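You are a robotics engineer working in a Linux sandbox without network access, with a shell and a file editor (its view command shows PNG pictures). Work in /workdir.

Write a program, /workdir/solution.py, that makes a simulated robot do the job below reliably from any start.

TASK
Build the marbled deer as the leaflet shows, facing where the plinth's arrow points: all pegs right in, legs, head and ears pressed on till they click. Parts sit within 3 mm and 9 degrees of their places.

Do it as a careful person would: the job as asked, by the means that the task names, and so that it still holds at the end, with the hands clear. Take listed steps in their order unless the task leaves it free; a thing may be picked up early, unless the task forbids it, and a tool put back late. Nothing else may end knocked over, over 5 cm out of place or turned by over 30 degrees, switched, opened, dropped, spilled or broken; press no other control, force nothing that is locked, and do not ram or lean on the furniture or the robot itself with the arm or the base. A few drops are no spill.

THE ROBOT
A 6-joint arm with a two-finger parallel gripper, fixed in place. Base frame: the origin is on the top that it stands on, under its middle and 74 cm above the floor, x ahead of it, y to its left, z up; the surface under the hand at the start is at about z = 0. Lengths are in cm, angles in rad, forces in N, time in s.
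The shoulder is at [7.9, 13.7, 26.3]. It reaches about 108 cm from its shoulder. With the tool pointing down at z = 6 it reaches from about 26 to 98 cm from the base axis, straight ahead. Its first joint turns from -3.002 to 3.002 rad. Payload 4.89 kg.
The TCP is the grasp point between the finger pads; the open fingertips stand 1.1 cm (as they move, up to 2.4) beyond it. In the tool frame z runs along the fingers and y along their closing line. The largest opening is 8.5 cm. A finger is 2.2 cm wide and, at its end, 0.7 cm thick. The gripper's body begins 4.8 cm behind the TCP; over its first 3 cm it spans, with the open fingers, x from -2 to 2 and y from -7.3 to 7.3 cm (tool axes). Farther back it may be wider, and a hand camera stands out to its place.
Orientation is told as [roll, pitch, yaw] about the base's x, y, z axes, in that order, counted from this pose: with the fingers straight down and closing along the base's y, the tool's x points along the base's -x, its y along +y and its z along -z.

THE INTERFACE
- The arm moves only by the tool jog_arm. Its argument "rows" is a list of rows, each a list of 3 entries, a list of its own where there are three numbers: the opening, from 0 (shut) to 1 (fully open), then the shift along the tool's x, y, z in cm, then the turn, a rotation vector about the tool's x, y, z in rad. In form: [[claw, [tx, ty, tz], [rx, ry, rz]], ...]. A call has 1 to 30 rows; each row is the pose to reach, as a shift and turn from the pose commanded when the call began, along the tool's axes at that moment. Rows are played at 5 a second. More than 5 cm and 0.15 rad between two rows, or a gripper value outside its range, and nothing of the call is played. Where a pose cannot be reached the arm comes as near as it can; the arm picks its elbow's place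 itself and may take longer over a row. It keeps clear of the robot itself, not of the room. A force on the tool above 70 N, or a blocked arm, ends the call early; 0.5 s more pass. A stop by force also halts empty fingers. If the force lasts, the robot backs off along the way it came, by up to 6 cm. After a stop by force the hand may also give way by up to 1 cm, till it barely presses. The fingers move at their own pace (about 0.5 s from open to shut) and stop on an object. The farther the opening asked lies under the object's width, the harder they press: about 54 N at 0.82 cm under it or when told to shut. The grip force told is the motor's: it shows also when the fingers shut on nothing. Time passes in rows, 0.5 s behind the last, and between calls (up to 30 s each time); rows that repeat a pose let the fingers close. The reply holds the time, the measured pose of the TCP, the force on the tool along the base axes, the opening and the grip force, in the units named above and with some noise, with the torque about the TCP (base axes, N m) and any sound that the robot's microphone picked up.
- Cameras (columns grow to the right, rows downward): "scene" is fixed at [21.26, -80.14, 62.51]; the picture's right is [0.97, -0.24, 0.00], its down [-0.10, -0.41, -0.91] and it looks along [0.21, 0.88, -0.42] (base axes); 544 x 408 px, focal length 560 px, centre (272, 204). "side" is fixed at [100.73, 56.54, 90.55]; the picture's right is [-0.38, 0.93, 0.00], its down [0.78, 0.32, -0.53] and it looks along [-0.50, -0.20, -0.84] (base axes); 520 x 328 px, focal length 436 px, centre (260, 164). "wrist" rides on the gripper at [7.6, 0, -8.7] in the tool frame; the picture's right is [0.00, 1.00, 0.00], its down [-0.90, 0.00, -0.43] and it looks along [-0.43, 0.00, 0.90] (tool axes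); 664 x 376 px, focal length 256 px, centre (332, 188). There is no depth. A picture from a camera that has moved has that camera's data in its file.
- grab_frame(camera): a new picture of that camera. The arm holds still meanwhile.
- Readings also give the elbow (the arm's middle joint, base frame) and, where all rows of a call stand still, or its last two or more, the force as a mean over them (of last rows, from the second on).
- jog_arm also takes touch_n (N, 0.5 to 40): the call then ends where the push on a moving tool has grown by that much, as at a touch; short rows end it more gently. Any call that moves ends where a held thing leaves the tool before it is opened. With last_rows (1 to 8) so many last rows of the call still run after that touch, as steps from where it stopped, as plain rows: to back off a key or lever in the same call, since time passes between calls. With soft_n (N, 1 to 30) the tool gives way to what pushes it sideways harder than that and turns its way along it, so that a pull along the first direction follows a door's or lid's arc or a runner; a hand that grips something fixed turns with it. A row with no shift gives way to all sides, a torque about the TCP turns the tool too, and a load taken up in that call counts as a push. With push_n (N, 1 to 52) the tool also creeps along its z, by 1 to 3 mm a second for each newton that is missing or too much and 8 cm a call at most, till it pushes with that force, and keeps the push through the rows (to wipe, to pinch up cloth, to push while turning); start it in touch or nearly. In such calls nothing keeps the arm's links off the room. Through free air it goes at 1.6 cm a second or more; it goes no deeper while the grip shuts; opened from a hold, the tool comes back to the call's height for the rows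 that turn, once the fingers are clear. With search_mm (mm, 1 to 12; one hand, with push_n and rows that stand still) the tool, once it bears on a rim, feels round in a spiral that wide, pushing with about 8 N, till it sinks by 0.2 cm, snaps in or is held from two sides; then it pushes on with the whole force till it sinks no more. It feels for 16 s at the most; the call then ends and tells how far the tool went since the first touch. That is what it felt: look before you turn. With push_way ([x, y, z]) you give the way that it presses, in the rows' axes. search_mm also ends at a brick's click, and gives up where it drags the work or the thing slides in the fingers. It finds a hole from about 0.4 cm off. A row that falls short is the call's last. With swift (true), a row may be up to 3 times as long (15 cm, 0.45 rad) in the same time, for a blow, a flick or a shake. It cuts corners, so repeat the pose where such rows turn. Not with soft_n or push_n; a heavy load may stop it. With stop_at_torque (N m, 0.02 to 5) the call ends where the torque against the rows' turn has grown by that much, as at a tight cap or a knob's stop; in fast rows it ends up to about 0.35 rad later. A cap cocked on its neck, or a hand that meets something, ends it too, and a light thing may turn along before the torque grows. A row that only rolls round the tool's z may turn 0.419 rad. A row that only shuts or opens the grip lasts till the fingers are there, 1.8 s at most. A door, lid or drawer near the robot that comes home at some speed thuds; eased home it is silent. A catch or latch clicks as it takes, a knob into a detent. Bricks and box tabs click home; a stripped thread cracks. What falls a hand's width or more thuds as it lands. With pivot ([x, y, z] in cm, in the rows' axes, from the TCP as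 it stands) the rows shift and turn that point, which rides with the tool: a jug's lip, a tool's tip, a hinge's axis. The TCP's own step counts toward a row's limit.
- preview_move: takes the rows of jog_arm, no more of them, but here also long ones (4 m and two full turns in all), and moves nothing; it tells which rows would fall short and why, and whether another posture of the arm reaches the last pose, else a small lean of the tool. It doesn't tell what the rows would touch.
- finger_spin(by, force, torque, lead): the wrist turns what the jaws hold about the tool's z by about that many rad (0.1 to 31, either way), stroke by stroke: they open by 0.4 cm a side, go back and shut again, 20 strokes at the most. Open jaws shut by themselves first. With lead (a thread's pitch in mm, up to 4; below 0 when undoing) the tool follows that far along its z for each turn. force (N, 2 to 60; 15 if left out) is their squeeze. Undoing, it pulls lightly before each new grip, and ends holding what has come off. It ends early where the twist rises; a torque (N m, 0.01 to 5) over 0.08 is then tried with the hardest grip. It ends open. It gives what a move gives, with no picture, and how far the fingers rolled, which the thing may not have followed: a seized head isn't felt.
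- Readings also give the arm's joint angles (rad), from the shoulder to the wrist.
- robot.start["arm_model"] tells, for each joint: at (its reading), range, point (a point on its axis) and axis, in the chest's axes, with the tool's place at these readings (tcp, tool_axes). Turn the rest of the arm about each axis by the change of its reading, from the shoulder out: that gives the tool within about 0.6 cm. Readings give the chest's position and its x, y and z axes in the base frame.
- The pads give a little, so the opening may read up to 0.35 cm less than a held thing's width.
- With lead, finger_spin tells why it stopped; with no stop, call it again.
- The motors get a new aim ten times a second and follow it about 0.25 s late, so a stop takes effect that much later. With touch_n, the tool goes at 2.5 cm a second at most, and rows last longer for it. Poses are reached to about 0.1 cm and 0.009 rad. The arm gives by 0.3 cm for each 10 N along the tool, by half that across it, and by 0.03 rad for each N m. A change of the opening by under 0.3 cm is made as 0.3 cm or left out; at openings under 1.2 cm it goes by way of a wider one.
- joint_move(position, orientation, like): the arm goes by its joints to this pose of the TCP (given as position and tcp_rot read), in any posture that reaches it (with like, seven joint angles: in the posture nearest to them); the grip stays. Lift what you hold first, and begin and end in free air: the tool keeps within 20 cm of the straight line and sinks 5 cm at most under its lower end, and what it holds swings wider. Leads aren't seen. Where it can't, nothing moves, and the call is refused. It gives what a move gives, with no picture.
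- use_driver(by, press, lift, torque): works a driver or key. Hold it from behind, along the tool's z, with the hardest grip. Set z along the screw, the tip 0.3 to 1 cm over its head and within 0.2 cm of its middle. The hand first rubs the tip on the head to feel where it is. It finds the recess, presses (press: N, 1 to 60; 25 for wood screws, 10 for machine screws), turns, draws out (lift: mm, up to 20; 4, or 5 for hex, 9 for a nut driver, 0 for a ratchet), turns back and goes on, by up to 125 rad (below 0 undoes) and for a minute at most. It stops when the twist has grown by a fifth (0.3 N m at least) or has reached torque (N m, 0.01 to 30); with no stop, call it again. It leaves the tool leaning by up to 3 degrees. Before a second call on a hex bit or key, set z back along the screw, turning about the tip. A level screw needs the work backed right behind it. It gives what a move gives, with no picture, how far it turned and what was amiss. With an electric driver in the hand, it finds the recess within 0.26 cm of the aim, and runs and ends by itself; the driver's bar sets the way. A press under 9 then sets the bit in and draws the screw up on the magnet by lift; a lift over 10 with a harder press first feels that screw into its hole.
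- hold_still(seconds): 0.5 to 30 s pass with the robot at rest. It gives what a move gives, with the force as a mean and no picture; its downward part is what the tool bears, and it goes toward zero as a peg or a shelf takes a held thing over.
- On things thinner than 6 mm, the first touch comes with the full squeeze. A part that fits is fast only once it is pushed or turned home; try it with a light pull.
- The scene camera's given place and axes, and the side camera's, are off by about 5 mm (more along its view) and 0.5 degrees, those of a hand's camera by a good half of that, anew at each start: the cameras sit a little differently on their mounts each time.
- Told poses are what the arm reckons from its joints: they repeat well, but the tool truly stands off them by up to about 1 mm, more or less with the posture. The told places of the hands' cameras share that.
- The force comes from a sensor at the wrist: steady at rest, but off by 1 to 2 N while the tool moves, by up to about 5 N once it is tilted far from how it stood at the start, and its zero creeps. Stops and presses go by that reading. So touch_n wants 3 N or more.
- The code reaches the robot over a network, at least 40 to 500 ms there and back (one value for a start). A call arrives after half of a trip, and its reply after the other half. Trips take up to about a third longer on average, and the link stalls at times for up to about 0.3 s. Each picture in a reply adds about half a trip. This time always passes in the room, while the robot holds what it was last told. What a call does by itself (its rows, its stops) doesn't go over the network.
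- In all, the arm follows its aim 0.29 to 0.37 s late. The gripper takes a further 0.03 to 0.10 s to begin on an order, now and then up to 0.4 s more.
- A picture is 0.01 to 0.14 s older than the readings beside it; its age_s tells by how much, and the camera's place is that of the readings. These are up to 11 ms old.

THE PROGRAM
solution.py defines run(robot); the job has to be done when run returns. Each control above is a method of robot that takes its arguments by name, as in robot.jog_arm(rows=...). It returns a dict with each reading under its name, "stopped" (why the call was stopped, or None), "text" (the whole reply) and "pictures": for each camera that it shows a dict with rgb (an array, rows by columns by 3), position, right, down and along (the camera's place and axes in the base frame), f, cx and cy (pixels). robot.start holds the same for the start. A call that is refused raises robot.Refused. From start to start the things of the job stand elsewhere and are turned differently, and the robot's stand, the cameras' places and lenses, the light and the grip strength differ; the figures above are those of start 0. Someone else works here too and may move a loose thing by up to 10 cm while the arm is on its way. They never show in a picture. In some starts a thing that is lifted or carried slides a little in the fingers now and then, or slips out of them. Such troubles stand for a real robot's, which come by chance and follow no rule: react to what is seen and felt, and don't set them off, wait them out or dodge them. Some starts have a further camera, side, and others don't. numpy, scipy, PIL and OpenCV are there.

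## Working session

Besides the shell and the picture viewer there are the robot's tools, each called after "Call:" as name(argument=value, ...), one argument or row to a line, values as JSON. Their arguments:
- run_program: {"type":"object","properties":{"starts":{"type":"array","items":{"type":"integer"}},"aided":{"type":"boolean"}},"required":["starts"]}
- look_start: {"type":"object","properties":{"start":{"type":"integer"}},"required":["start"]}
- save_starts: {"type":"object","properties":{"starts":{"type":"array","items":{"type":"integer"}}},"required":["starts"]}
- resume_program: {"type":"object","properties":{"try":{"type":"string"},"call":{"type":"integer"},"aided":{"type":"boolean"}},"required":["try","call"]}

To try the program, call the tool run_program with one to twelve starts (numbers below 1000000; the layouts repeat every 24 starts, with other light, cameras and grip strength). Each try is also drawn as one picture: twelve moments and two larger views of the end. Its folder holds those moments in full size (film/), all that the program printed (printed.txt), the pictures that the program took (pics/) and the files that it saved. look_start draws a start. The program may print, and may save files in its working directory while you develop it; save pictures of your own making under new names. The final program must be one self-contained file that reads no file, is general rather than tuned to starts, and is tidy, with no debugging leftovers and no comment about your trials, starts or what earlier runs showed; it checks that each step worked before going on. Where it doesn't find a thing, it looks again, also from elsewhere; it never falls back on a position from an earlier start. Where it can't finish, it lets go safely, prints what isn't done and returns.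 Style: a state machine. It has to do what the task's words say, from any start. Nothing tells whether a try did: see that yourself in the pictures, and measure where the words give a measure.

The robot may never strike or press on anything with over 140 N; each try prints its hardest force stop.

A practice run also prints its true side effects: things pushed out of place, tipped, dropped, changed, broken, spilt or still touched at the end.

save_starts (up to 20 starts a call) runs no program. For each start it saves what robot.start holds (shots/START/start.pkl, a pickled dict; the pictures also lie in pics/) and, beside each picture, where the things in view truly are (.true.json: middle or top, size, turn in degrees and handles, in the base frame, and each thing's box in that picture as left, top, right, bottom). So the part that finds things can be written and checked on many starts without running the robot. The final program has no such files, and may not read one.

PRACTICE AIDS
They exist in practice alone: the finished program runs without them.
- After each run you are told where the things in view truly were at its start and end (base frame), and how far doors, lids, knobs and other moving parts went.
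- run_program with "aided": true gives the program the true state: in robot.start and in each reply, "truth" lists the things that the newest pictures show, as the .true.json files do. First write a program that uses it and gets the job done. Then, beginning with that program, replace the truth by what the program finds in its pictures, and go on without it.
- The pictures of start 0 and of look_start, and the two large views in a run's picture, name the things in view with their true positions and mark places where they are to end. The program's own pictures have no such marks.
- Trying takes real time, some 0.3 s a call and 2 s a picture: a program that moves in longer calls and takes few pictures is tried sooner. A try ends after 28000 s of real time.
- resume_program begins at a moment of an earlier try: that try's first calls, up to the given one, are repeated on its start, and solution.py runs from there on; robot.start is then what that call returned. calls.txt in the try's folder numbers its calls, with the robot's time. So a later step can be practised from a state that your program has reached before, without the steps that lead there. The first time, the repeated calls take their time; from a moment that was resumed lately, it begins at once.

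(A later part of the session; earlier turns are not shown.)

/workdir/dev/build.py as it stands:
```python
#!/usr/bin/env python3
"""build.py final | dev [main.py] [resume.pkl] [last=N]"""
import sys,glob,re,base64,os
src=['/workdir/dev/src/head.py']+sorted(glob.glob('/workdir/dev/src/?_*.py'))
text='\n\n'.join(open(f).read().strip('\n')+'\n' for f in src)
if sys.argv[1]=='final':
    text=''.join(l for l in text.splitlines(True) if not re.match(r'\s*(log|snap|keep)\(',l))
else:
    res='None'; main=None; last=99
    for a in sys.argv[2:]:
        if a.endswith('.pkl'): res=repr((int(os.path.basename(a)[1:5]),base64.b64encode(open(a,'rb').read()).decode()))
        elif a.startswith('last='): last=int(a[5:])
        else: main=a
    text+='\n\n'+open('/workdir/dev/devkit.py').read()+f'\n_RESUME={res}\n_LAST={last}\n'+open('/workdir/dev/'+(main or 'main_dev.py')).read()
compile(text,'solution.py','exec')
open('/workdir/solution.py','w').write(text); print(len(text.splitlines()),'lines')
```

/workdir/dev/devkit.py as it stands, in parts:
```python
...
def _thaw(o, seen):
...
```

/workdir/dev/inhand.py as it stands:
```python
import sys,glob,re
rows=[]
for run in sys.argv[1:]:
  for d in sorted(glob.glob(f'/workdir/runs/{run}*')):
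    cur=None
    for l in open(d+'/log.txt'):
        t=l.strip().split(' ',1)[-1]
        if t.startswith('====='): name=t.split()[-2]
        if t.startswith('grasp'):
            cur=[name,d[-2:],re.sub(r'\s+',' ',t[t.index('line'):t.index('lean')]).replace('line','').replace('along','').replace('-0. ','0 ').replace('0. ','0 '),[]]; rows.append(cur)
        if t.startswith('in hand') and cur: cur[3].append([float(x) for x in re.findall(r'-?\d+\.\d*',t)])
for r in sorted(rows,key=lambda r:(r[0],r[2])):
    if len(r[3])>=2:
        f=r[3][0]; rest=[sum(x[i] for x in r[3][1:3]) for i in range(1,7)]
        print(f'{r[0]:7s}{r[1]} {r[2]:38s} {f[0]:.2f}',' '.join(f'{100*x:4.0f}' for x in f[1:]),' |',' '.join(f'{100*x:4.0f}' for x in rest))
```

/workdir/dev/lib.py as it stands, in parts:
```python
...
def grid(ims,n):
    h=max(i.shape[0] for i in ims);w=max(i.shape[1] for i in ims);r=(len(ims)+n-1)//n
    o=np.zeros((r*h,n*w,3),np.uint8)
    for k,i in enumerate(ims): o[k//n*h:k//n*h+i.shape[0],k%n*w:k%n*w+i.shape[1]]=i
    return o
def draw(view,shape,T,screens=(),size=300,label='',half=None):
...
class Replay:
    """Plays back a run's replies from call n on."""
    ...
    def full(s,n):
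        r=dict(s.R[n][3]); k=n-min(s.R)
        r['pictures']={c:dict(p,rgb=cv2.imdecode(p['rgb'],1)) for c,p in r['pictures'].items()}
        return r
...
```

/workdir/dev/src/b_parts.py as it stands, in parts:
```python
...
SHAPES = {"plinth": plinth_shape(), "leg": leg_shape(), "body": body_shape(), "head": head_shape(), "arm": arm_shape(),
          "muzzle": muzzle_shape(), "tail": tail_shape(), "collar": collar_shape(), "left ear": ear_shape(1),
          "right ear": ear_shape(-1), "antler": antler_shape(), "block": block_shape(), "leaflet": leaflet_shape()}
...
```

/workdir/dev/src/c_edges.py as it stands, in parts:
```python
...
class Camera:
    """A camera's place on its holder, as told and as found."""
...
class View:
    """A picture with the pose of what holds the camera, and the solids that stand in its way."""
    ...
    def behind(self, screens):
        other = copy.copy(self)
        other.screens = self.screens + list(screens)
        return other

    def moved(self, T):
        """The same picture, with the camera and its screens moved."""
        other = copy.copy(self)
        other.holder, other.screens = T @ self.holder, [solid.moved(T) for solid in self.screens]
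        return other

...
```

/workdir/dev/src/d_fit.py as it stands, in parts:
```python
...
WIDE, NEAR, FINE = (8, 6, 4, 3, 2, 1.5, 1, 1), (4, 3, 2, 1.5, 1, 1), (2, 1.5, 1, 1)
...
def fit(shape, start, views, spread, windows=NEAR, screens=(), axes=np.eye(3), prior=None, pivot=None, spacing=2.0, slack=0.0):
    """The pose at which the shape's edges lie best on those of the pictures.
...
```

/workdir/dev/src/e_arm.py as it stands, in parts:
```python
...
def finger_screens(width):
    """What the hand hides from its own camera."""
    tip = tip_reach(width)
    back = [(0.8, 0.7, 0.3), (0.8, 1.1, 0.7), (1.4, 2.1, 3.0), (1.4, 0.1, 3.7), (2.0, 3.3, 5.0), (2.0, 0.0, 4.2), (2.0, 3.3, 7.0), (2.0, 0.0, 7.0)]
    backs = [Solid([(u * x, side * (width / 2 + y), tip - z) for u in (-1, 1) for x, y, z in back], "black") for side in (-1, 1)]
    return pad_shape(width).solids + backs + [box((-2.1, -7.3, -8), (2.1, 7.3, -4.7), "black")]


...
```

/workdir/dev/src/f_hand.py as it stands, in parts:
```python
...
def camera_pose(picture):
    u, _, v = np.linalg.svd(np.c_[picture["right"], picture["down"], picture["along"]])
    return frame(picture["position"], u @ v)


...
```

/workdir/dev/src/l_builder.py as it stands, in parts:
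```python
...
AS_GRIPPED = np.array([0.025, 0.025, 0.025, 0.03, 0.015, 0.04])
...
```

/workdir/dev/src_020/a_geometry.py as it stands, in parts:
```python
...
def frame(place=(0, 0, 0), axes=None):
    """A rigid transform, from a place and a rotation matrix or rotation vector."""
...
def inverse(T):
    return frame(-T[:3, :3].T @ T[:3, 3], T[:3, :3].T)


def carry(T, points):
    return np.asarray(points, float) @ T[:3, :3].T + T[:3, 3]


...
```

```bash
cd /workdir/dev/src; cat e_arm.py; cat ../lib.py ../t.py ../cases.py ../main_dev.py ../ed.py
```

```text
# ---------------------------------------------------------------- the arm's shape and reach

BASE = np.array([6.0, 0.0, 26.3])
UPPER_ARM, FOREARM, SIDE_STEP, WRIST_LINK, HAND_LENGTH = 42.5, 39.2, 13.4, 10.0, 24.2
JOINT_LOW = np.array([-2.5, -1.55, 0.2, -1.05, 0.33, -3.0])
JOINT_HIGH = np.array([2.12, 1.9, 2.78, 4.65, 2.8, 3.0])
HAND_DOWN = np.diag([-1.0, 1.0, -1.0])
FLANGE = np.array([[-1.0, 0, 0], [0, 0, 1], [0, 1, 0]])
FULL_WIDTH = 8.5
STAND = [box((-21, -20, 0), (16.5, 14.5, 10.2), "black"), box((-19.5, -19.5, 0), (-9.9, -11, 150), "black")]


def about(axis, angles):
    return turn(np.asarray(angles)[..., None] * axis)


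def joints(T):
    """Joint angles (elbow up) for one or many hand poses; NaN where it is out of reach."""
    R = T[..., :3, :3]
    wrist = T[..., :3, 3] - HAND_LENGTH * R[..., 2] - BASE
    with np.errstate(invalid="ignore"):
        out = np.sqrt(wrist[..., 0] ** 2 + wrist[..., 1] ** 2 - SIDE_STEP ** 2)
        q1 = np.arctan2(wrist[..., 1], wrist[..., 0]) - np.arctan2(SIDE_STEP, np.nan_to_num(out))
        R = about(Z, -q1) @ R
        q5 = np.arccos(np.clip(R[..., 1, 2], -1, 1))
        pitch = np.arctan2(-R[..., 0, 2], -R[..., 2, 2])
        x, z = out - WRIST_LINK * np.cos(pitch), wrist[..., 2] + WRIST_LINK * np.sin(pitch)
        q3 = np.arccos((x * x + z * z - UPPER_ARM ** 2 - FOREARM ** 2) / (2 * UPPER_ARM * FOREARM))
    q2 = np.arctan2(x, z) - np.arctan2(FOREARM * np.sin(q3), UPPER_ARM + FOREARM * np.cos(q3))
    roll = about(X, q5) @ about(Y, -pitch) @ R @ FLANGE.T
    return np.stack([q1, q2, q3, q2 + q3 - pitch, q5, np.arctan2(roll[..., 0, 2], roll[..., 0, 0])], -1)


def links(q):
    """For rows of joint angles: hand poses, and shoulder, elbow (two sides) and the three wrist points."""
    swing, pitch = about(Z, q[:, 0]), about(Y, q[:, 1] + q[:, 2] - q[:, 3])
    elbow = about(Y, q[:, 1]) @ (UPPER_ARM * Z)
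    wrist = elbow + about(Y, q[:, 1] + q[:, 2]) @ (FOREARM * Z)
    side = SIDE_STEP * Y
    points = np.stack([side + 0 * elbow, elbow + side, elbow, wrist, wrist + side, wrist + side + pitch @ (WRIST_LINK * X)], 1)
    points = BASE + points @ swing.transpose(0, 2, 1)
    T = np.tile(np.eye(4), (len(q), 1, 1))
    T[:, :3, :3] = swing @ pitch @ about(X, -q[:, 4]) @ about(Y, q[:, 5]) @ FLANGE
    T[:, :3, 3] = points[:, 5] + HAND_LENGTH * T[:, :3, 2]
    return T, points


def tip_reach(width):
    """How far the fingertips stand beyond the TCP: they swing forward as they close."""
    return np.sqrt(5.75 ** 2 - (width / 2 - 0.57) ** 2) - 3.3


@lru_cache(None)
def finger_balls(width):
    """Balls (x, y, z, radius) that fill the two pads, and those that fill the rest of the hand."""
    tip, half = tip_reach(width), width / 2
    pad = [(x, half + 0.35, tip - z, 0.35) for x in (-0.75, 0, 0.75) for z in (0.35, 0.9, 1.6, 2.4, 3.3)]
    pad += [(x, half + y, tip - 0.04, 0.05) for x in (-1.06, 1.06) for y in (0.05, 0.65)]
    rest = [(0, half + 0.7, tip - 1.3, 0.5), (0, half + 0.95, tip - 2.3, 0.75), (0, half + 1.4, tip - 3.5, 1.1), (0, half + 2.3, tip - 5.1, 1.2)]
    for share in (0, 0.4, 0.8):
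        y, z = (1 - share) * np.array([half + 0.75, tip - 4.45]) + share * np.array([1.3, -7.75])
        rest += [(x, y, z, 0.75) for x in (-1.25, 0, 1.25)]
    rest += [(0, half / 2 + 3.6, tip / 2 - 7.4, 1.7), (0, 2.0, -6.9, 2.0), (0, 2.4, -9.2, 2.7)]
    pad, rest = (np.r_[balls, np.array(balls) * [1, -1, 1, 1]] for balls in (pad, rest))
    body = [(0, 0, -6.9, 2.1), (8.1, 0, -9.7, 2.4), (5.5, 0, -11.2, 1.3), (-4.5, 0, -9.6, 2.8)]
    return pad, np.r_[rest, body, [(0, 0, z, 4.4) for z in (-12.5, -15.5, -18.5, -21.5)]]


def hand_balls(width):
    return np.concatenate(finger_balls(round(width, 1)))


def pad_shape(width):
    tip, solids = tip_reach(width), []
    for side in (-1, 1):
        inner, outer = side * (width / 2 + 0.034), side * (width / 2 + 0.7)
        corners = ((1.09, tip - 3.73), (1.09, tip - 0.56), (0.97, tip - 0.17), (0.69, tip))
        lines = [[(1.09, inner, tip - 0.56), (1.09, inner, tip - 3.73), X, -side * Y], [(1.09, outer, tip - 0.56), (1.09, outer, tip - 3.73), X, X],
                 [(1.09, inner, tip - 3.73), (1.09, outer, tip - 3.73), X, X]]
        points = [(u * x, y, z) for u in (-1, 1) for y in (inner, outer) for x, z in corners]
        solids.append(Solid(points, "black", BOX_FACES, lines).at((-0.04, 0, 0)))
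    return Shape(solids)


def finger_screens(width):
    """What the hand hides from its own camera."""
    tip = tip_reach(width)
    back = [(0.8, 0.7, 0.3), (0.8, 1.1, 0.7), (1.4, 2.1, 3.0), (1.4, 0.1, 3.7), (2.0, 3.3, 5.0), (2.0, 0.0, 4.2), (2.0, 3.3, 7.0), (2.0, 0.0, 7.0)]
    backs = [Solid([(u * x, side * (width / 2 + y), tip - z) for u in (-1, 1) for x, y, z in back], "black") for side in (-1, 1)]
    return pad_shape(width).solids + backs + [box((-2.1, -7.3, -8), (2.1, 7.3, -4.7), "black")]


def arm_screens(T):
    """The arm with its hand at T, as it shows in pictures; the hand itself comes last."""
    p = links(np.nan_to_num(joints(T))[None])[1][0]
    rods = [(BASE * [1, 1, 0.3], BASE, 9), (BASE, p[0], 8), (p[0], p[1], 7.5), (p[1], p[2], 7.5), (p[2], p[3], 6), (p[3], p[4], 6), (p[4], p[5], 6)]
    return STAND + [rod(a, b, radius, "black") for a, b, radius in rods] + [rod(p[5], carry(T, -3 * Z), 8, "black")]


def segment_gap(points, start, end):
    start, step = start[:, None], (end - start)[:, None]
    share = np.clip(((points - start) * step).sum(-1) / (step * step).sum(-1), 0, 1)
    return np.linalg.norm(points - start - share[..., None] * step, axis=-1)


def ball_gaps(centres, radii, solids, level=0.0, enough=4.0):
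    """The least gap between each row of balls and the solids or that level."""
    least = np.minimum((centres[..., 2] - radii).min(1) - level, enough)
    low, high = centres.min((0, 1)) - radii.max() - enough, centres.max((0, 1)) + radii.max() + enough
    for solid in solids:
        if (solid.middle + solid.radius < low).any() or (solid.middle - solid.radius > high).any():
            continue
        row, ball = np.nonzero(((centres - solid.middle) ** 2).sum(-1) < (solid.radius + radii + enough) ** 2)
        np.minimum.at(least, row, solid.gap(centres[row, ball]) - radii[ball])
    return least


def placed_balls(poses, balls):
    return balls[:, :3] @ poses[:, :3, :3].transpose(0, 2, 1) + poses[:, None, :3, 3]


def tip_height(poses, width):
    """How high the lowest corner of the fingertips stands."""
    up = poses[..., 2, :]
    return up[..., 3] + up[..., 2] * tip_reach(width) - 1.1 * np.abs(up[..., 0]) - (width / 2 + 0.7) * np.abs(up[..., 1])


def posture_margin(q):
    """How far, in cm, rows of joint angles keep the arm off itself; very low beyond the joints' ranges."""
    valid = ((q >= JOINT_LOW) & (q <= JOINT_HIGH)).all(1)
    T, p = links(np.nan_to_num(q))
    hand = np.array([(0, 0, 0, 5.0), (0, 0, -7, 6.5), (8.1, 0, -9.7, 2.5), (0, 0, -13, 4.4), (0, 0, -19, 4.4)])
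    centres = np.concatenate([placed_balls(T, hand), p[:, 4:]], 1)
    radii = np.r_[hand[:, 3], 5.5, 5.5]
    foot = np.broadcast_to(BASE, p[:, 0].shape)
    gaps = [segment_gap(centres, p[:, 0], p[:, 1]) - radii - 8.0, segment_gap(centres, foot * [1, 1, 0.3], foot) - radii - 9.0,
            segment_gap(centres[:, :5], p[:, 2], p[:, 3]) - radii[:5] - 5.5]
    return np.where(valid, np.concatenate(gaps, 1).min(1), -99.0)


def clearance(poses, balls, solids, level=0.0):
    """For hand poses: the least gap to the solids and to that level, with the arm's gaps counted 1.5 cm short."""
    poses = np.asarray(poses).reshape(-1, 4, 4)
    q = joints(poses)
    gap = np.minimum(posture_margin(q), 4.0)
    some = np.flatnonzero(gap > -50)
    if len(some):
        p = links(q[some])[1]
        chain = np.concatenate([np.linspace(p[:, a], p[:, b], n, axis=1) for a, b, n in ((0, 1, 6), (2, 3, 8), (3, 4, 3), (4, 5, 3))], 1)
        chain = np.concatenate([chain, 1.4 * p[:, 5:] - 0.4 * p[:, 4:5], 1.3 * p[:, 3:4] - 0.3 * p[:, 4:5]], 1)
        radii = np.r_[[8.0] * 6, [6.0] * 8, [5.6] * 6, 4.6, 5.0] + 1.5
        gap[some] = np.min([gap[some], ball_gaps(chain[:, 2:], radii[2:], solids + STAND),
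                            ball_gaps(placed_balls(poses[some], balls), balls[:, 3], solids + STAND, level)], 0)
    return gap


def straight(A, B, length=2.0, angle=0.1):
    """Poses on the straight way from A to B, without A."""
    d = twist(A, B)
    n = int(np.ceil(max(np.linalg.norm(d[:3]) / length, np.linalg.norm(d[3:]) / angle, 1e-6)))
    return [A @ frame(d[:3] * k / n, d[3:] * k / n) for k in range(1, n + 1)]


def by_joints(A, B):
    """Poses on the way from A to B on which the joints turn evenly and the height changes evenly."""
    qa, qb = joints(A), joints(B)
    n = int(max(apart(A, B)[0] / 2.5, np.abs(qb - qa).max() / 0.08)) + 1
    poses = links(np.linspace(qa, qb, n + 1)[1:])[0]
    poses[:, :3, 3] = np.linspace(polar(A[:3, 3]), polar(B[:3, 3]), n + 1)[1:]
    radius, bearing = poses[:, 0, 3].copy(), poses[:, 1, 3].copy()
    poses[:, 0, 3], poses[:, 1, 3] = BASE[0] + radius * np.cos(bearing), radius * np.sin(bearing)
    return list(poses)


def polar(p):
    return np.array([np.hypot(p[0] - BASE[0], p[1]), np.arctan2(p[1], p[0] - BASE[0]), p[2]])


def upright(T, height):
    """The hand pointing straight down over T, at that height, with its roll kept."""
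    z = T[:3, 2]
    axis = np.cross(z, -Z)
    R = turn(axis / max(np.linalg.norm(axis), 1e-9) * np.arccos(np.clip(-z[2], -1, 1))) @ T[:3, :3]
    return frame((T[0, 3], T[1, 3], height), R)


def detours(T, count, chance):
    """Poses near T that a way may lead through: some above it, and some at random."""
    radius, bearing, height = polar(T[:3, 3])
    inward = np.array([np.cos(bearing), np.sin(bearing), 0]) * (np.clip(radius, 45, 70) - radius)
    poses = [T @ frame(-Z * back) for back in (3, 7)] + [shifted(T, Z * up) for up in (2, 5, 9, 14, 20, 28)]
    poses += [shifted(upright(T, height + up), inward * share) for up in (5, 12, 22, 34) for share in (0.4, 1)]
    for _ in range(count):
        shift = chance.uniform([-1, -1, -0.2], [1, 1, 1.6]) * chance.choice([6, 12, 22])
        start = T if chance.random() < 0.5 else upright(T, height)
        poses.append(frame(T[:3, 3] + shift, turn(chance.normal(0, 1, 3) * [0.15, 0.15, 0.7]) @ start[:3, :3]))
    return poses


def route(A, B, balls, solids, floor=0.0):
    """Poses that lead from A to B clear of everything and, away from the ends, above floor; or None."""
    end_gaps, ends = clearance([A, B], balls, solids), np.array([A[:3, 3], B[:3, 3]])

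    def free(poses):
        places = np.array(poses)[:, None, :3, 3]
        needed = np.minimum((end_gaps - 0.2 + 0.25 * np.linalg.norm(places - ends, axis=2)).min(1), 2.0)
        lowest = np.minimum((ends[:, 2] - 4 + np.linalg.norm((places - ends)[..., :2], axis=2)).min(1), floor)
        return (places[:, 0, 2] >= lowest) & (clearance(poses, balls, solids) >= needed)

    def leg(P, Q):
        distance, angle = apart(P, Q)
        poses = straight(P, Q) if angle < 0.6 and distance < 15 else by_joints(P, Q)
        smooth = (np.abs(np.diff(joints(np.array([P] + poses)), axis=0)) < 0.5).all()
        return poses if smooth and free(poses).all() else None

    if end_gaps.min() < -50:
        return None
    chance = np.random.default_rng(0)
    for count in (0, 25):
        nodes = detours(A, count, chance) + detours(B, count, chance)
        nodes = np.array([A, B] + list(itertools.compress(nodes, free(nodes))))
        q, places = joints(nodes), nodes[:, :3, 3]
        lengths = 2 + np.linalg.norm(places[:, None] - places, axis=2) + 8 * np.linalg.norm(q[:, None] - q, axis=2)
        legs = {}
        while len(legs) < 350:
            before = dijkstra(lengths, indices=1, return_predecessors=True)[1]
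            if before[0] < 0:
                break
            poses, here = [], 0
            while here != 1:
                key = here, before[here]
                if key not in legs:
                    legs[key] = leg(nodes[here], nodes[before[here]])
                if legs[key] is None:
                    lengths[key] = lengths[key[::-1]] = 0
                    break
                poses, here = poses + legs[key], before[here]
            else:
                return poses
    return None
import glob,pickle,sys,os,inspect,time
import types
for f in ['head']+sorted(os.path.basename(x)[:-3] for x in glob.glob('/workdir/dev/src/?_*.py')):
    p=f'/workdir/dev/src/{f}.py'; exec(compile(open(p).read(),p,'exec'))
np.set_printoptions(precision=3,suppress=True,linewidth=170)
def grid(ims,n):
    h=max(i.shape[0] for i in ims);w=max(i.shape[1] for i in ims);r=(len(ims)+n-1)//n
    o=np.zeros((r*h,n*w,3),np.uint8)
    for k,i in enumerate(ims): o[k//n*h:k//n*h+i.shape[0],k%n*w:k%n*w+i.shape[1]]=i
    return o
def draw(view,shape,T,screens=(),size=300,label='',half=None):
    e=outline(shape,T,view,screens,1.5); o,w=find_edges(view,e,1.)
    P=view.project(carry(T,shape.points)); P=np.clip(P,0,view.size); c=(P.min(0)+P.max(0))/2; h=half or max(np.ptp(P,axis=0).max()/2+8,20); k=size/(2*h)
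    M=np.array([[-k,0,size/2+k*c[0]],[0,-k,size/2+k*c[1]]])
    im=cv2.warpAffine(np.clip(view.rgb*view.grey,0,255).astype(np.uint8)[:,:,::-1].copy(),M,(size,size),flags=cv2.INTER_CUBIC)
    for p,oo,ww in zip(e.pixels@M[:,:2].T+M[:,2],o,w):
        col=(0,255,0) if abs(oo)<.7 and ww>.15 else (0,0,255)
        cv2.circle(im,tuple((p*8).round().astype(int)),5,col,-1,cv2.LINE_AA,3)
    cv2.putText(im,label,(3,12),0,.42,(0,255,255),1)
    return im
exec(compile(open('/workdir/dev/devkit.py').read(),'/workdir/dev/devkit.py','exec'))
def log(*a): print(*[round(float(x),3) if isinstance(x,(float,np.floating)) else x for x in a])
def replies(run):
    d=glob.glob(f'/workdir/runs/{run}*')[0]; out=[]
    with open(d+'/replies.pkl','rb') as f:
        while True:
            try: out.append(pickle.load(f))
            except EOFError: break
    return d,out
thaw=lambda p:_thaw(pickle.load(open(p,'rb')),{})
class Replay:
    """Plays back a run's replies from call n on."""
    class Refused(Exception): pass
    def __init__(s,run,n=0):
        s.d,R=replies(run); s.R={r[0]:r for r in R}; s.n=n; _STATE['n']=n
        s.start=s.full(min(s.R)) if min(s.R)==0 else None
    def full(s,n):
        r=dict(s.R[n][3]); k=n-min(s.R)
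        r['pictures']={c:dict(p,rgb=cv2.imdecode(p['rgb'],1)) for c,p in r['pictures'].items()}
        return r
    def __getattr__(s,name):
        def call(**kw):
            s.n+=1; _STATE['n']=s.n
            if s.n not in s.R or s.R[s.n][1]!=name: raise EOFError(f'replay diverges at {s.n}: {name}')
            return s.full(s.n)
        return call
def resumed(run,label):
    d=glob.glob(f'/workdir/runs/{run}*')[0]; f=sorted(glob.glob(f'{d}/k*{label}*.pkl'))[0]
    b=thaw(f); b.hand.robot=Replay(run,int(os.path.basename(f)[1:5])); return b
os.makedirs('/tmp/rp',exist_ok=True); os.chdir('/tmp/rp')
import json
def shot_truth(s):
    tr={}
    for f in glob.glob(f'/workdir/shots/{s}/pics/*.true.json'):
        for t in json.load(open(f))['things']: tr[t['name']+str(t['centre'])]=t
    return list(tr.values())
def run_views(run):
    """all pictures of a run as (n, camera name, View), and the truth"""
    rp=Replay(run); hand=Hand(rp); out=[]; tr={}; reading=rp.start
    for n in sorted(rp.R):
        r=rp.full(n)
        for t in r.get('truth',[]): tr[t['name']+str(np.round(t['centre']))]=t
        if 'position' in r: reading=r
        for c,p in r['pictures'].items():
            if c=='wrist':
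                H=camera_pose(p)@inverse(hand.camera.told); v=View(p,H,hand.camera,[s.moved(H) for s in finger_screens(min(reading['width'],8.5))]+arm_screens(H)[:-1])
            else: v=View(p,camera_pose(p),Camera(np.eye(4)),arm_screens(tool_pose(reading)))
            v.hand=tool_pose(reading); out.append((n,c,v))
    return out,list(tr.values())
def bgr(v): return np.clip(v.rgb*v.grey,0,255).astype(np.uint8)[:,:,::-1].copy()
def survey_data(run,upto=100):
    """wrist views (calibrated), kept scout, truth"""
    d=glob.glob(f'/workdir/runs/{run}*')[0]; b=thaw(sorted(glob.glob(d+'/k*survey*.pkl'))[0]); rp=Replay(run); V=[]; w=8.5
    for n in sorted(rp.R):
        if n>upto: break
        r=rp.R[n][3]; w=min(r.get('width',w),8.5)
        if 'wrist' in r['pictures'] and n>6:
            p=rp.full(n)['pictures']['wrist']; H=camera_pose(p)@inverse(b.hand.camera.told)
            v=View(p,H,b.hand.camera,[s.moved(H) for s in finger_screens(w)]+arm_screens(H)[:-1]); v.n=n; V.append(v)
    return V,b,pickle.load(open(d+'/truth.pkl','rb'))
def crop(v,place,r,size=200):
    c=v.project(np.array(place,float)); h=r*v.f/((place-v.pose[:3,3])@v.pose[:3,2]); k=size/(2*h)
    return cv2.warpAffine(bgr(v),np.array([[-k,0,size/2+k*c[0]],[0,-k,size/2+k*c[1]]]),(size,size),flags=cv2.INTER_CUBIC)
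from lib import *
def show(b,name,pose=None):
    tb=b.table; step=[s for s in STEPS if s.name==name][0]; b.step=step; b.failed=[]
    part=b.part=[p for p in tb.things if p.kind==step.kind][0]; t=time.time()
    if pose is not None: part.pose=pose
    try: b.plan()
    except Trouble as e: print(name,part.pose[2,:3].round(1),e); return
    g=b.options[0]; H=part.pose@g.hand
    print(name,part.pose[2,:3].round(1),'direct' if b.stop is None else f'stop up={b.stop[2,:3].round(1)}','cost',round(g.cost,1),'w',round(g.width,2),'lean',lean(H).round(2),'tip',tip_height(H,g.width).round(2),'c',(carry(inverse(g.hand),g.centre)-Z*tip_reach(g.width)).round(2),'t',round(time.time()-t,1))
if __name__=='__main__':
  for run,label,name in [('018_start49','k0435','left ear'),('018_start49','k0435','right ear'),('018_start51','k0465','left ear'),('018_start51','k0538','right ear'),('018_start51','k0359','collar')]:
    show(thaw(glob.glob(f'/workdir/runs/{run}/{label}*')[0]),name)
"""cases.py RUN : replays a run with its own solution.py and stores its in-hand cases"""
import sys,pickle,os,cv2,numpy as np,glob
run=sys.argv[1]; d=f'/workdir/runs/{run}'; os.makedirs('/tmp/c_'+run,exist_ok=True); os.chdir('/tmp/c_'+run)
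exec(open(d+'/solution.py').read())
R={}
with open(d+'/replies.pkl','rb') as f:
    while True:
        try: r=pickle.load(f); R[r[0]]=r
        except EOFError: break
def full(n):
    r=dict(R[n][3]); r['pictures']={c:dict(p,rgb=cv2.imdecode(p['rgb'],1)) for c,p in r['pictures'].items()}; return r
class RP:
    start=full(0)
    def __getattr__(s,name):
        def call(**kw):
            _STATE['n']+=1; n=_STATE['n']
            if n not in R or R[n][1]!=name: done(f'diverged at {n}')
            return full(n)
        return call
OUT=[]
def snap(*a): pass
def keep(*a): pass
_f=Builder.find_in_hand; _g=Builder.grip
def g(s,*a):
    _g(s,*a); s.first=s.held.pose; s.gripn=_STATE['n']
def f(s,view):
    v=view[-1] if isinstance(view,list) else view
    deer=s.table.deer([n for n in s.table.built if n!=s.step.name]).moved(s.table.plinth).moved(inverse(v.holder))
    c=dict(n=_STATE['n'],grip=s.gripn,kind=s.held.kind,first=s.first,pivot=s.grasp.centre,width=s.hand.width,holder=v.holder,deer=_freeze(deer.solids) if np.linalg.norm(deer.middle)<30 else [])
    OUT.append(c); _f(s,view); c['found']=s.held.pose
Builder.find_in_hand=f; Builder.grip=g
def done(why):
    pickle.dump((OUT,b.hand.camera.told,b.hand.camera.mount),open(d+'/cases.pkl','wb')); print(run,why,len(OUT)); sys.stdout.flush(); os._exit(0)
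b=Builder(RP()); MOST_TROUBLES=3
b.run(b.survey); done('end')
def run(robot):
    if _RESUME:
        _STATE['n'] = _RESUME[0]
        import base64
        b = _thaw(_pickle.loads(base64.b64decode(_RESUME[1])), {}); b.hand.robot = _Recorder(robot); b.step = None
        for p in b.pads: p[2] = []
        first = b.choose
    else:
        b = Builder(_Recorder(robot)); first = b.survey
    if _LAST < 99: del STEPS[_LAST:]
    globals()["MOST_TROUBLES"] = 7
    b.run(first)
    log('END', round(_time.time() - _STATE['t0']), dict(b.troubles), sorted(b.unsure))
def sub(f,a,b,n=1):
    import glob
    p=glob.glob(f'/workdir/dev/src/{f}_*.py')[0]; s=open(p).read(); assert s.count(a)>=1,(f,a); assert n==0 or s.count(a)==n,(f,a,s.count(a)); open(p,'w').write(s.replace(a,b))
def swap(f,name,new):
    """replaces a def (or method) by name"""
    import glob,re
    p=glob.glob(f'/workdir/dev/src/{f}_*.py')[0]; L=open(p).read().split('\n')
    i=[k for k,l in enumerate(L) if re.match(rf'\s*def {name}\(',l)]; assert len(i)==1,(name,i); i=i[0]
    ind=len(L[i])-len(L[i].lstrip()); j=i+1
    while j<len(L) and (not L[j].strip() or len(L[j])-len(L[j].lstrip())>ind): j+=1
    while not L[j-1].strip(): j-=1
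    L[i:j]=new.strip('\n').split('\n') if new.strip() else []; open(p,'w').write('\n'.join(L))
```

```bash
cd /workdir/dev/src; cat h_recognise.py
```

```text
# ---------------------------------------------------------------- recognising parts

MAIN_COLOUR = {kind: shape.solids[0].colour for kind, shape in SHAPES.items()}
LYING = np.array([1.0, 1.0, 0.25, 0.1, 0.1, 0.5])
STANDING = np.array([1.0, 1.0, 0.12, 0.006, 0.006, 0.5])
ANYHOW = np.array([1.0, 1.0, 1.0, 0.4, 0.4, 0.5])


def levelled(down):
    """The least turn that makes this direction point down."""
    axis = np.cross(down, -Z)
    size = np.linalg.norm(axis)
    return turn((axis / size if size > 1e-6 else X) * np.arctan2(size, -down[2]))


def spread_directions(n):
    z = 1 - (2 * np.arange(n) + 1) / n
    angle = np.arange(n) * np.pi * (3 - np.sqrt(5))
    return np.c_[np.sqrt(1 - z * z) * np.cos(angle), np.sqrt(1 - z * z) * np.sin(angle), z]


DOWNS = np.r_[[-Z], spread_directions(1500)]
BETWEEN = np.arccos(np.clip(DOWNS @ DOWNS.T, -1, 1))


def underside(kind, T):
    """The height of a thing's lowest point."""
    return T[2, 3] + (HULLS[kind].points @ T[2, :3]).min()


def on_table(kind, R, level=0.0):
    """The pose in which a part so turned rests on the table, with its middle over the origin."""
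    middle = R @ SHAPES[kind].middle
    return frame((-middle[0], -middle[1], level - (HULLS[kind].points @ R[2]).min()), R)


@lru_cache(None)
def settling(kind):
    """Which of DOWNS, in a part's axes, point down when it is at rest; and into which of those rests it topples from each."""
    shape = HULLS[kind]
    bulk = [np.prod(np.ptp(solid.points, axis=0)) for solid in shape.solids]
    height = ((shape.points - np.average([solid.middle for solid in shape.solids], 0, bulk)) @ DOWNS.T).max(0)
    ends = np.where(BETWEEN < 0.16, height, np.inf).argmin(1)
    for _ in range(6):
        ends = ends[ends]
    found = [] if "ear" in kind or kind == "antler" else [0]
    for end in sorted(set(ends), key=lambda end: height[end]):
        found += [end] * all(BETWEEN[end, other] > 0.4 for other in found)
    return found, BETWEEN[np.ix_(ends, found)].argmin(1)


@lru_cache(None)
def resting_poses(kind):
    """The poses in which a part can lie or stand on the table, upright first if it can stand."""
    return [on_table(kind, levelled(down)) for down in DOWNS[[0] if kind in ("plinth", "block") else settling(kind)[0]]]


def paint(shape, T, view, corner, size, scale=1.0):
    """A picture of the shape's colours (numbered by PAINTS, 0 for none) in a window of the view."""
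    image = np.zeros(size[::-1], np.uint8)
    C = inverse(view.pose) @ T
    eye = inverse(C)[:3, 3]
    layers = [(np.linalg.norm(s.middle - eye), s.points[::1 + len(s.points) // 200 * 2], s.colour) for s in shape.solids]
    layers += [(0, m.points, m.colour) for m in shape.marks if unit(eye - m.points.mean(0)) @ m.normal > 0.3]
    for _, points, colour in sorted(layers, key=lambda layer: -layer[0]):
        hull = cv2.convexHull(((view.pixels(carry(C, points)) - corner) * scale * 16).clip(-1e6, 1e6).astype(np.int32))
        cv2.fillConvexPoly(image, hull, PAINTS.index(colour), cv2.LINE_8, 4)
    return image


PAINTS = ["none", "blue", "pink", "teal", "gold", "wood", "white", "black", "hole", "gap"]


def is_support(solid):
    """Whether it is the plinth's disc or a part of the block, on which a part may come to lie."""
    return solid.colour in ("wood", "black") and 6 < solid.radius < 13


def grain(image, faint):
    """The strength and direction of a picture's edges, as two layers that match where edges run alike."""
    image = cv2.GaussianBlur(image, (0, 0), 0.7).reshape(image.shape[:2] + (-1,))
    dy, dx = np.gradient(image, axis=(0, 1))
    layers = np.dstack([(dx * dx - dy * dy).sum(-1), (2 * dx * dy).sum(-1)])
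    return layers / ((dx * dx + dy * dy).sum(-1, keepdims=True) + faint ** 2)


def painted_grain(image):
    return grain(np.dstack([image > 0, image > PAINTS.index("white")]).astype(np.float32), 0.2)


class Patch:
    """A square of a view round a place, with how much each pixel speaks for each paint."""

    def __init__(self, view, place, radius, screens):
        self.view, eye = view, view.pose[:3, 3]
        depth = max((place - eye) @ view.pose[:3, 2], 3.0)
        half = radius * view.f * np.linalg.norm(place - eye) / depth ** 2
        self.scale = min(1.0, 40 / half)
        self.corner = view.project(place) - half
        self.size = (int(2 * half * self.scale) + 1,) * 2
        pixels = self.corner + np.stack(np.meshgrid(*map(np.arange, self.size)), -1) / self.scale
        rgb = view.sample(pixels)
        rays = unit(view.rays(pixels.reshape(-1, 2)))
        hit = first_hit([s for s in screens if not is_support(s)] + view.screens, eye, rays, 0.1).reshape(self.size)
        self.open = view.inside(pixels) & (hit > np.linalg.norm(place - eye))
        self.free = view.inside(pixels) & np.isinf(hit)
        plain = self.free & (likeness(rgb, "white") > 0.5)
        ground = np.median(rgb[plain].mean(-1)) if plain.sum() > 20 else 1.0
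        light = rgb.mean(-1) / ground
        self.like = {colour: likeness(rgb, colour) for colour in PAINTS[1:6]}
        coloured = np.max(list(self.like.values()), 0)
        self.like["white"] = likeness(rgb, "white") * (0.35 + 0.65 * ramp(light, 1.02, 1.22))
        self.like["black"] = ramp(light, 0.75, 0.45) * (1 - coloured)
        self.like["hole"] = ramp(rgb[..., 1] / ground, 0.7, 0.4)
        self.like["gap"] = 1 - self.like["teal"] / 2
        self.votes = np.array([0 * light] + [(self.like[colour] - 0.4) * self.open for colour in PAINTS[1:]], np.float32)
        self.grain = cv2.GaussianBlur(grain((rgb @ CONTRAST / ground).astype(np.float32), 0.025) * self.open[..., None], (0, 0), 0.8)

    def paint(self, shape, T):
        return paint(shape, T, self.view, self.corner, self.size, self.scale)

    def slide(self, shape, T):
        """Slides the shape across the view to where its colours fit best."""
        image = self.paint(shape, T)
        rows, columns = np.nonzero(image)
        if len(rows) < 6:
            return T
        top, left = max(rows.min() - 2, 0), max(columns.min() - 2, 0)
        image = image[top:rows.max() + 3, left:columns.max() + 3]
        total = sum(cv2.matchTemplate(self.votes[k], (image == k).astype(np.float32), cv2.TM_CCORR) for k in np.unique(image) if k)
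        column, row = cv2.minMaxLoc(total + cv2.matchTemplate(self.grain, painted_grain(image), cv2.TM_CCORR))[3]
        middle = carry(T, shape.middle)
        moved = self.view.on_level(self.view.project(middle) + np.array([column - left, row - top]) / self.scale, middle[2])
        return shifted(T, moved - middle)

    def gain(self, shape, T):
        image = self.paint(shape, T)
        lines = painted_grain(image)
        return np.take_along_axis(self.votes, image[None].astype(int), 0).sum() + (self.grain * lines).sum() - 0.25 * (lines ** 2).sum()

    def agreement(self, shape, T):
        """How well the shape's colours are there, and nothing of its main colour is left over round it."""
        image = self.paint(shape, T)
        inside = (image > 0) & self.open
        found = np.take_along_axis(self.votes, image[None].astype(int), 0)[0][inside] + 0.4
        width = max(3, int(0.25 * np.sqrt((image > 0).sum())))
        grow = [cv2.dilate(image, np.ones((2 * n + 1,) * 2, np.uint8)) > 0 for n in (1, width)]
        left = ramp(self.like[shape.solids[0].colour], 0.4, 1.0)[grow[1] & ~grow[0] & self.free].sum()
        return found.sum(), len(found) + left, inside.sum() / max((image > 0).sum(), 1)


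Match = namedtuple("Match", "kind pose score")


def judge(kind, result, patches):
    agreed, area, shown = np.transpose([patch.agreement(SHAPES[kind], result.pose) for patch in patches])
    return Match(kind, result.pose, result.score * np.sqrt(agreed.sum() / max(area.sum(), 1)) * ramp(shown.sum(), 0.2, 0.8))


def refine(kind, T, views, screens, windows=NEAR):
    """Fits a loose thing; one that is about to rest on the table is held to that."""
    shape = SHAPES[kind]
    if abs(underside(kind, T)) > 0.3:
        return fit(shape, T, views, ANYHOW, windows, screens)
    if T[2, 2] > 0.99 and abs(T[2, 3]) < 0.3:
        return fit(shape, T, views, STANDING, windows, screens, prior=frame((T[0, 3], T[1, 3], 0), Z * heading(T[:3, 0])))
    return fit(shape, T, views, LYING, windows, screens)


def best_patches(place, radius, views, screens, count):
    """Patches round a place from the views that show it best, each from another side."""
    ball = place + 0.4 * radius * np.array([0 * X, X, -X, Y, -Y, Z])
    sights = np.array([place - view.pose[:3, 3] for view in views])
    worth = np.array([view.shows(ball, [s for s in screens if not is_support(s)]).mean() ** 2 for view in views]) / np.linalg.norm(sights, axis=1)
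    patches = []
    while len(patches) < count and worth.max() > 0:
        patches.append(Patch(views[worth.argmax()], place, radius, screens))
        worth = worth * ramp(unit(sights) @ unit(sights[worth.argmax()]), 0.995, 0.9)
    return patches


def crossing(eyes, points):
    """The point nearest to the lines from the eyes through the points."""
    across = [np.eye(3) - np.outer(way, way) for way in unit(np.subtract(points, eyes))]
    return np.linalg.solve(sum(across) + 1e-3 * np.eye(3), sum(a @ p for a, p in zip(across, points)) + 1e-3 * points[0])


def tumbled(kind):
    """Poses of a thing that is raised off the table and turned anyhow."""
    return [on_table(kind, levelled(down), 1.0) for down in spread_directions(40)]


def raised(kind):
    return [on_table(kind, np.eye(3), 1.0)] + [shifted(rest, Z * 1.6) for rest in resting_poses(kind)[:3]]


def guesses(kind, place, patches, rests):
    """Poses of a thing near a place, with how well they fit the patches."""
    shape = SHAPES[kind]
    for rest, angle in itertools.product(rests(kind), np.radians(np.arange(0, 360, 20 if rests is tumbled else 15))):
        T = patches[0].slide(shape, frame(place * [1, 1, 0], Z * angle) @ rest)
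        if rests is not resting_poses:
            middles = [carry(other, shape.middle) for other in (T, patches[1].slide(shape, T))]
            T = shifted(T, crossing([patch.view.pose[:3, 3] for patch in patches[:2]], middles) - middles[0])
        if underside(kind, T) > -0.5:
            yield sum(patch.gain(shape, T) for patch in patches) * (1.1 if T[2, 2] > 0.99 else 1), kind, T


def merit(match):
    """A match's score, with a little more for standing upright, as things mostly do."""
    return match.score + 0.05 * (match.pose[2, 2] > 0.99)


def differ(one, other):
    return one.kind != other.kind or apart(one.pose, other.pose)[1] > 0.5


def recognise(kinds, place, views, screens, rests=resting_poses, tries=10, most_views=3, hints=()):
    """The things and poses that best explain what the views show at a place, best first."""
    patches = best_patches(place, max(SHAPES[kind].radius for kind in kinds) + 2.0, views, screens, most_views)
    if len(patches) < 2:
        return []
    views, chosen = [patch.view for patch in patches], [(hint.kind, hint.pose) for hint in hints]
    for gain, kind, T in sorted((g for kind in kinds for g in guesses(kind, place, patches, rests)), key=lambda guess: -guess[0]):
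        alike = [other for name, other in chosen[len(hints):] if name == kind]
        if len(alike) < tries and len(chosen) < 2 * tries and all(apart(T, other)[1] > 0.45 for other in alike):
            chosen.append((kind, T))
    rough = []
    for match in sorted((judge(kind, refine(kind, T, views, screens, (4, 3, 2, 1.5)), patches) for kind, T in chosen), key=merit, reverse=True):
        if len(rough) < 4 and sum(not differ(match, other) for other in rough) < 2:
            rough.append(match)
    return sorted((judge(m.kind, refine(m.kind, m.pose, views, screens, (3,) + FINE), patches) for m in rough), key=merit, reverse=True)
```

```bash
cd /workdir; python3 dev/build.py dev; cat /tmp/bash_jobs.1000/72593c97f955/stdout; ls -la runs/*/cases.pkl; cat > /tmp/c1.py <<'E'
from lib import *
def load(run):
    OUT,told,mount=pickle.load(open(f'/workdir/runs/{run}/cases.pkl','rb')); rp=Replay(run); cam=Camera(told); cam.mount=mount
    for c in OUT:
        n=c['n']
        while 'wrist' not in rp.R[n][3]['pictures']: n-=1
        p=rp.full(n)['pictures']['wrist']; H=camera_pose(p)@inverse(told)
        v=View(p,H,cam,[s.moved(H) for s in finger_screens(c['width'])]).moved(inverse(H))
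        c['view']=v.behind(_thaw(c['deer'],{}) if c['deer'] else []); c['run']=run
    return OUT
def rel(c,T,G=None):
    G=c['first'] if G is None else G; p=c['pivot']
    return np.r_[carry(T,p)-carry(G,p),Rotation.from_matrix(T[:3,:3]@G[:3,:3].T).as_rotvec()].round(2)
if __name__=='__main__':
  for run in ['021_start78','021_start76','021_start73','020_start57','020_start75']:
    C=load(run)
    print(run,[(c['n'],c['kind']) for c in C if c['kind'] in('antler',)])
E
cp /tmp/c1.py dev/inhand.py; cd dev; OMP_NUM_THREADS=1 python3 inhand.py
```

```text
2511 lines
-rw-r--r-- 1 agent agent 16299171 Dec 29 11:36 runs/020_start57/cases.pkl
-rw-r--r-- 1 agent agent  5137479 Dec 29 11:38 runs/020_start75/cases.pkl
-rw-r--r-- 1 agent agent  3550085 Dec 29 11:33 runs/021_start73/cases.pkl
-rw-r--r-- 1 agent agent 10682272 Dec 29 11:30 runs/021_start76/cases.pkl
-rw-r--r-- 1 agent agent 15022573 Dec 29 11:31 runs/021_start78/cases.pklTraceback (most recent call last):
  File "/workdir/dev/inhand.py", line 16, in <module>
    C=load(run)
  File "/workdir/dev/inhand.py", line 9, in load
    c['view']=v.behind(_thaw(c['deer'],{}) if c['deer'] else []); c['run']=run
                       ^^^^^
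NameError: name '_thaw' is not defined. Did you mean: 'thaw'?
```

```bash
cd /workdir/dev; sed -i 's/^from lib import \*/exec(open("\/workdir\/dev\/lib.py").read())/' inhand.py; OMP_NUM_THREADS=1 python3 inhand.py; cat devkit.py | head -70; ps aux | grep cases.py | head -3
```

```text
021_start78 [(554, 'antler'), (559, 'antler'), (563, 'antler'), (594, 'antler'), (599, 'antler'), (603, 'antler'), (751, 'antler'), (755, 'antler'), (905, 'antler'), (909, 'antler'), (1116, 'antler'), (1122, 'antler'), (1125, 'antler')]
021_start76 [(504, 'antler'), (509, 'antler'), (512, 'antler'), (535, 'antler'), (540, 'antler'), (543, 'antler')]
021_start73 []
020_start57 [(600, 'antler'), (606, 'antler'), (644, 'antler'), (649, 'antler'), (652, 'antler'), (685, 'antler'), (691, 'antler'), (695, 'antler')]
020_start75 []
# ---- development only
import pickle as _pickle, time as _time, os as _os, traceback as _tb, sys as _sys
np.set_printoptions(precision=3, suppress=True, linewidth=200)
_STATE = dict(n=0, t0=_time.time(), snaps=0)
def log(*a):
    with open("log.txt", "a") as f:
        print(f"[{_STATE['n']}]", *[round(float(x), 3) if isinstance(x, (float, np.floating)) else x for x in a], file=f)
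def _draw(view, shape, T, screens=(), size=280):
    e = outline(shape, T, view, screens, 1.5); o, w = find_edges(view, e, 1.)
    P = np.clip(view.project(carry(T, shape.points)), 0, view.size); c = (P.min(0) + P.max(0)) / 2; h = max(np.ptp(P, axis=0).max() / 2 + 10, 25); k = size / (2 * h)
    M = np.array([[-k, 0, size / 2 + k * c[0]], [0, -k, size / 2 + k * c[1]]])
    im = cv2.warpAffine(np.clip(view.rgb * view.grey, 0, 255).astype(np.uint8)[:, :, ::-1].copy(), M, (size, size), flags=cv2.INTER_CUBIC)
    for p, oo, ww in zip(e.pixels @ M[:, :2].T + M[:, 2], o, w):
        cv2.circle(im, tuple((p * 8).round().astype(int)), 5, (0, 255, 0) if abs(oo) < .7 and ww > .15 else (0, 0, 255), -1, cv2.LINE_AA, 3)
    return im
def snap(label, items):
    if not items: return
    im = np.hstack([_draw(*i) for i in items])
    cv2.putText(im, f"{_STATE['n']} {label}", (3, 14), 0, .5, (0, 255, 255), 1)
    _STATE['snaps'] += 1
    cv2.imwrite(f"s{_STATE['n']:04d}_{label}.jpg", im, [1, 90])
def _slim(r):
    r = dict(r); r['pictures'] = {k: dict(p, rgb=cv2.imencode('.png', np.asarray(p['rgb']))[1]) for k, p in r.get('pictures', {}).items()}
    return r
class _Recorder:
    def __init__(s, robot):
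        s.robot, s.start, s.Refused = robot, robot.start, robot.Refused
        s.f = open("replies.pkl", "wb"); _pickle.dump((_STATE['n'], 'start', {}, _slim(robot.start)), s.f)
    def __getattr__(s, name):
        def call(**kw):
            r = getattr(s.robot, name)(**kw); _STATE['n'] += 1
            _pickle.dump((_STATE['n'], name, kw, _slim(r)), s.f); s.f.flush()
            if name not in ('grab_frame', 'preview_move'):
                known = ('stopped in', 'time_s', 'position', 'tcp_rot', 'force', 'mean force', 'torque', 'width', 'finger_force', 'joint', 'elbow', 'chest')
                extra = [l for l in r['text'].split('\n') if not l.startswith(known)]
                opts = {k: (np.round(v, 2).tolist()) for k, v in kw.items() if k != 'rows'}
                with open("calls.log", "a") as f:
                    print(f"[{_STATE['n']}] t={r.get('time_s')} {name} {len(kw.get('rows', []))} {opts or ''} p={r.get('position')} F={r.get('mean force', r.get('force'))} M={r.get('torque')} w={r.get('width')} g={r.get('finger_force')} {(r['stopped'] or '')[:60]} {extra or ''}", file=f)
                if extra or r['stopped'] and not opts: log('   !', (r['stopped'] or '')[:80], extra)
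            if name == 'preview_move' and 'fall short' in r['text']: log('   preview', r['text'][r['text'].index('('):][:90])
            return r
        return call
def keep(builder, label):
    robot, builder.hand.robot = builder.hand.robot, None
    try: _pickle.dump(_freeze(builder), open(f"k{_STATE['n']:04d}_{label.replace(' ', '_')}.pkl", "wb"))
    finally: builder.hand.robot = robot
def _freeze(o):
    if isinstance(o, View): return None
    if isinstance(o, tuple) and hasattr(o, '_fields'): return ('@nt', type(o).__name__, [_freeze(x) for x in o])
    if isinstance(o, list): return [_freeze(x) for x in o]
    if isinstance(o, Counter): return o
    if isinstance(o, dict): return {k: _freeze(v) for k, v in o.items() if k not in ('pictures', 'truth')}
    if type(o).__name__ in ('Builder', 'Scout', 'Shape', 'Mark', 'Hand', 'Table', 'Thing', 'Camera', 'Solid'): return ('@obj', type(o).__name__, _freeze(o.__dict__), id(o))
    return o
def _thaw(o, seen):
    if isinstance(o, tuple) and o and isinstance(o[0], str) and o[0] == '@nt': return globals()[o[1]](*[_thaw(x, seen) for x in o[2]])
    if isinstance(o, tuple) and o and isinstance(o[0], str) and o[0] == '@obj':
        if o[3] not in seen:
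            x = seen[o[3]] = object.__new__(globals()[o[1]]); x.__dict__.update(_thaw(o[2], seen))
        return seen[o[3]]
    if isinstance(o, list): return [_thaw(x, seen) for x in o]
    if isinstance(o, Counter): return o
    if isinstance(o, dict): return {k: _thaw(v, seen) for k, v in o.items()}
    return o
def truth_things(truth):
    out = []
    for t in truth:
        kind = {'collar': 'collar', 'ear': 'left ear'}.get(t['name'].split()[-1], t['name'].split()[-1])
        if kind not in SHAPES: continue
        R = turn(Z * np.radians(t['yaw'])); sh = SHAPES[kind]
agent     5962  0.0  0.0   3528  2396 ?        S    11:27   0:00 xargs -n1 -P2 timeout 560 python3 cases.py
agent     5983  0.0  0.0   7696  3288 ?        S    11:36   0:00 timeout 560 python3 cases.py 020_start69
```

```bash
cd /workdir/dev; cat > /tmp/c2.py <<'E'
exec(open('/workdir/dev/inhand.py').read().split("if __name__")[0])
C=[c for c in load('021_start78') if c['n'] in (563,594,599,603,751,755,905,909)]
ims=[]
for c in C:
    sh=SHAPES[c['kind']]; G=c['first']; p=c['pivot']; V=[c['view']]
    a=fit(sh,G,V,AS_GRIPPED,NEAR+FINE,pivot=p)
    P=carry(G,p); res=[]
    for dx,dz,ry in itertools.product((-.4,0,.4),(-.3,0,.3),(-.5,-.25,0,.25,.5)):
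        T=frame(P+[dx,0,dz])@frame(axes=Y*ry)@frame(-P)@G
        r=fit(sh,T,V,[.2,.03,.2,.03,.15,.04],NEAR+FINE,pivot=p); res.append(r)
    res.sort(key=lambda r:-r.score*r.seen**0.0)
    print(c['n'],'anch',round(a.score,2),a.seen,rel(c,a.pose))
    for r in res[:3]: print('     ',round(r.score,2),r.seen,rel(c,r.pose))
    ims+= [draw(V[0],sh,a.pose,size=280,label=f"{c['n']} anch",half=70),draw(V[0],sh,res[0].pose,size=280,label='best',half=70)]
cv2.imwrite('/tmp/a.png',grid(ims,4))
E
OMP_NUM_THREADS=1 python3 /tmp/c2.py
```

```text
563 anch 0.62 80.0 [-0.02 -0.01 -0.02  0.01  0.   -0.01]
      0.72 75.0 [-0.38 -0.    0.29  0.01 -0.02  0.01]
      0.7 76.0 [ 0.12 -0.01 -0.2   0.   -0.06 -0.  ]
      0.68 70.0 [ 0.4  -0.    0.25  0.01 -0.23 -0.  ]
594 anch 0.73 81.0 [-0.01 -0.01 -0.01 -0.   -0.01  0.01]
      0.79 83.0 [ 0.01 -0.   -0.06  0.   -0.    0.01]
      0.79 52.0 [-0.06 -0.    0.3  -0.   -0.59 -0.01]
      0.78 69.0 [ 0.11 -0.   -0.22  0.   -0.24  0.02]
599 anch 0.67 83.0 [0.01 0.   0.01 0.01 0.   0.  ]
      0.8 66.0 [-0.34  0.    0.2   0.   -0.29 -0.  ]
      0.77 68.0 [-0.04  0.01 -0.03  0.   -0.22 -0.  ]
      0.75 59.0 [ 0.4   0.    0.33  0.01 -0.59  0.01]
603 anch 0.65 83.0 [ 0.01  0.    0.01  0.01  0.   -0.  ]
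      0.77 99.0 [-0.28  0.01  0.31  0.01  0.18  0.01]
      0.74 91.0 [ 0.36 -0.01  0.28  0.01  0.03 -0.  ]
      0.72 68.0 [ 0.    0.01 -0.08  0.01 -0.26 -0.  ]
751 anch 0.65 82.0 [ 0.    0.01  0.    0.    0.   -0.01]
      0.76 69.0 [ 0.04  0.01 -0.14  0.   -0.22 -0.  ]
      0.74 70.0 [-0.03  0.01 -0.06  0.   -0.23 -0.  ]
      0.73 52.0 [-0.01  0.01 -0.29  0.01 -0.47 -0.01]
755 anch 0.65 84.0 [ 0.01  0.    0.01  0.    0.   -0.  ]
      0.8 98.0 [-0.31  0.    0.32  0.01  0.18  0.01]
      0.78 60.0 [ 0.39 -0.01  0.34 -0.   -0.58 -0.  ]
      0.76 80.0 [-0.45  0.02 -0.38  0.01 -0.27 -0.02]
905 anch 0.65 81.0 [ 0.    0.   -0.    0.01  0.    0.  ]
      0.78 99.0 [-0.35  0.    0.11  0.01  0.21  0.  ]
      0.77 101.0 [-0.38  0.01  0.19  0.01  0.19 -0.01]
      0.72 50.0 [-0.32  0.01 -0.22  0.01 -0.5  -0.01]
909 anch 0.61 84.0 [ 0.01 -0.    0.    0.01  0.    0.02]
      0.84 100.0 [-0.27 -0.    0.    0.    0.2   0.01]
      0.8 101.0 [-0.35  0.    0.22  0.    0.19 -0.  ]
      0.75 94.0 [-0.39 -0.   -0.33  0.    0.26 -0.  ]
```

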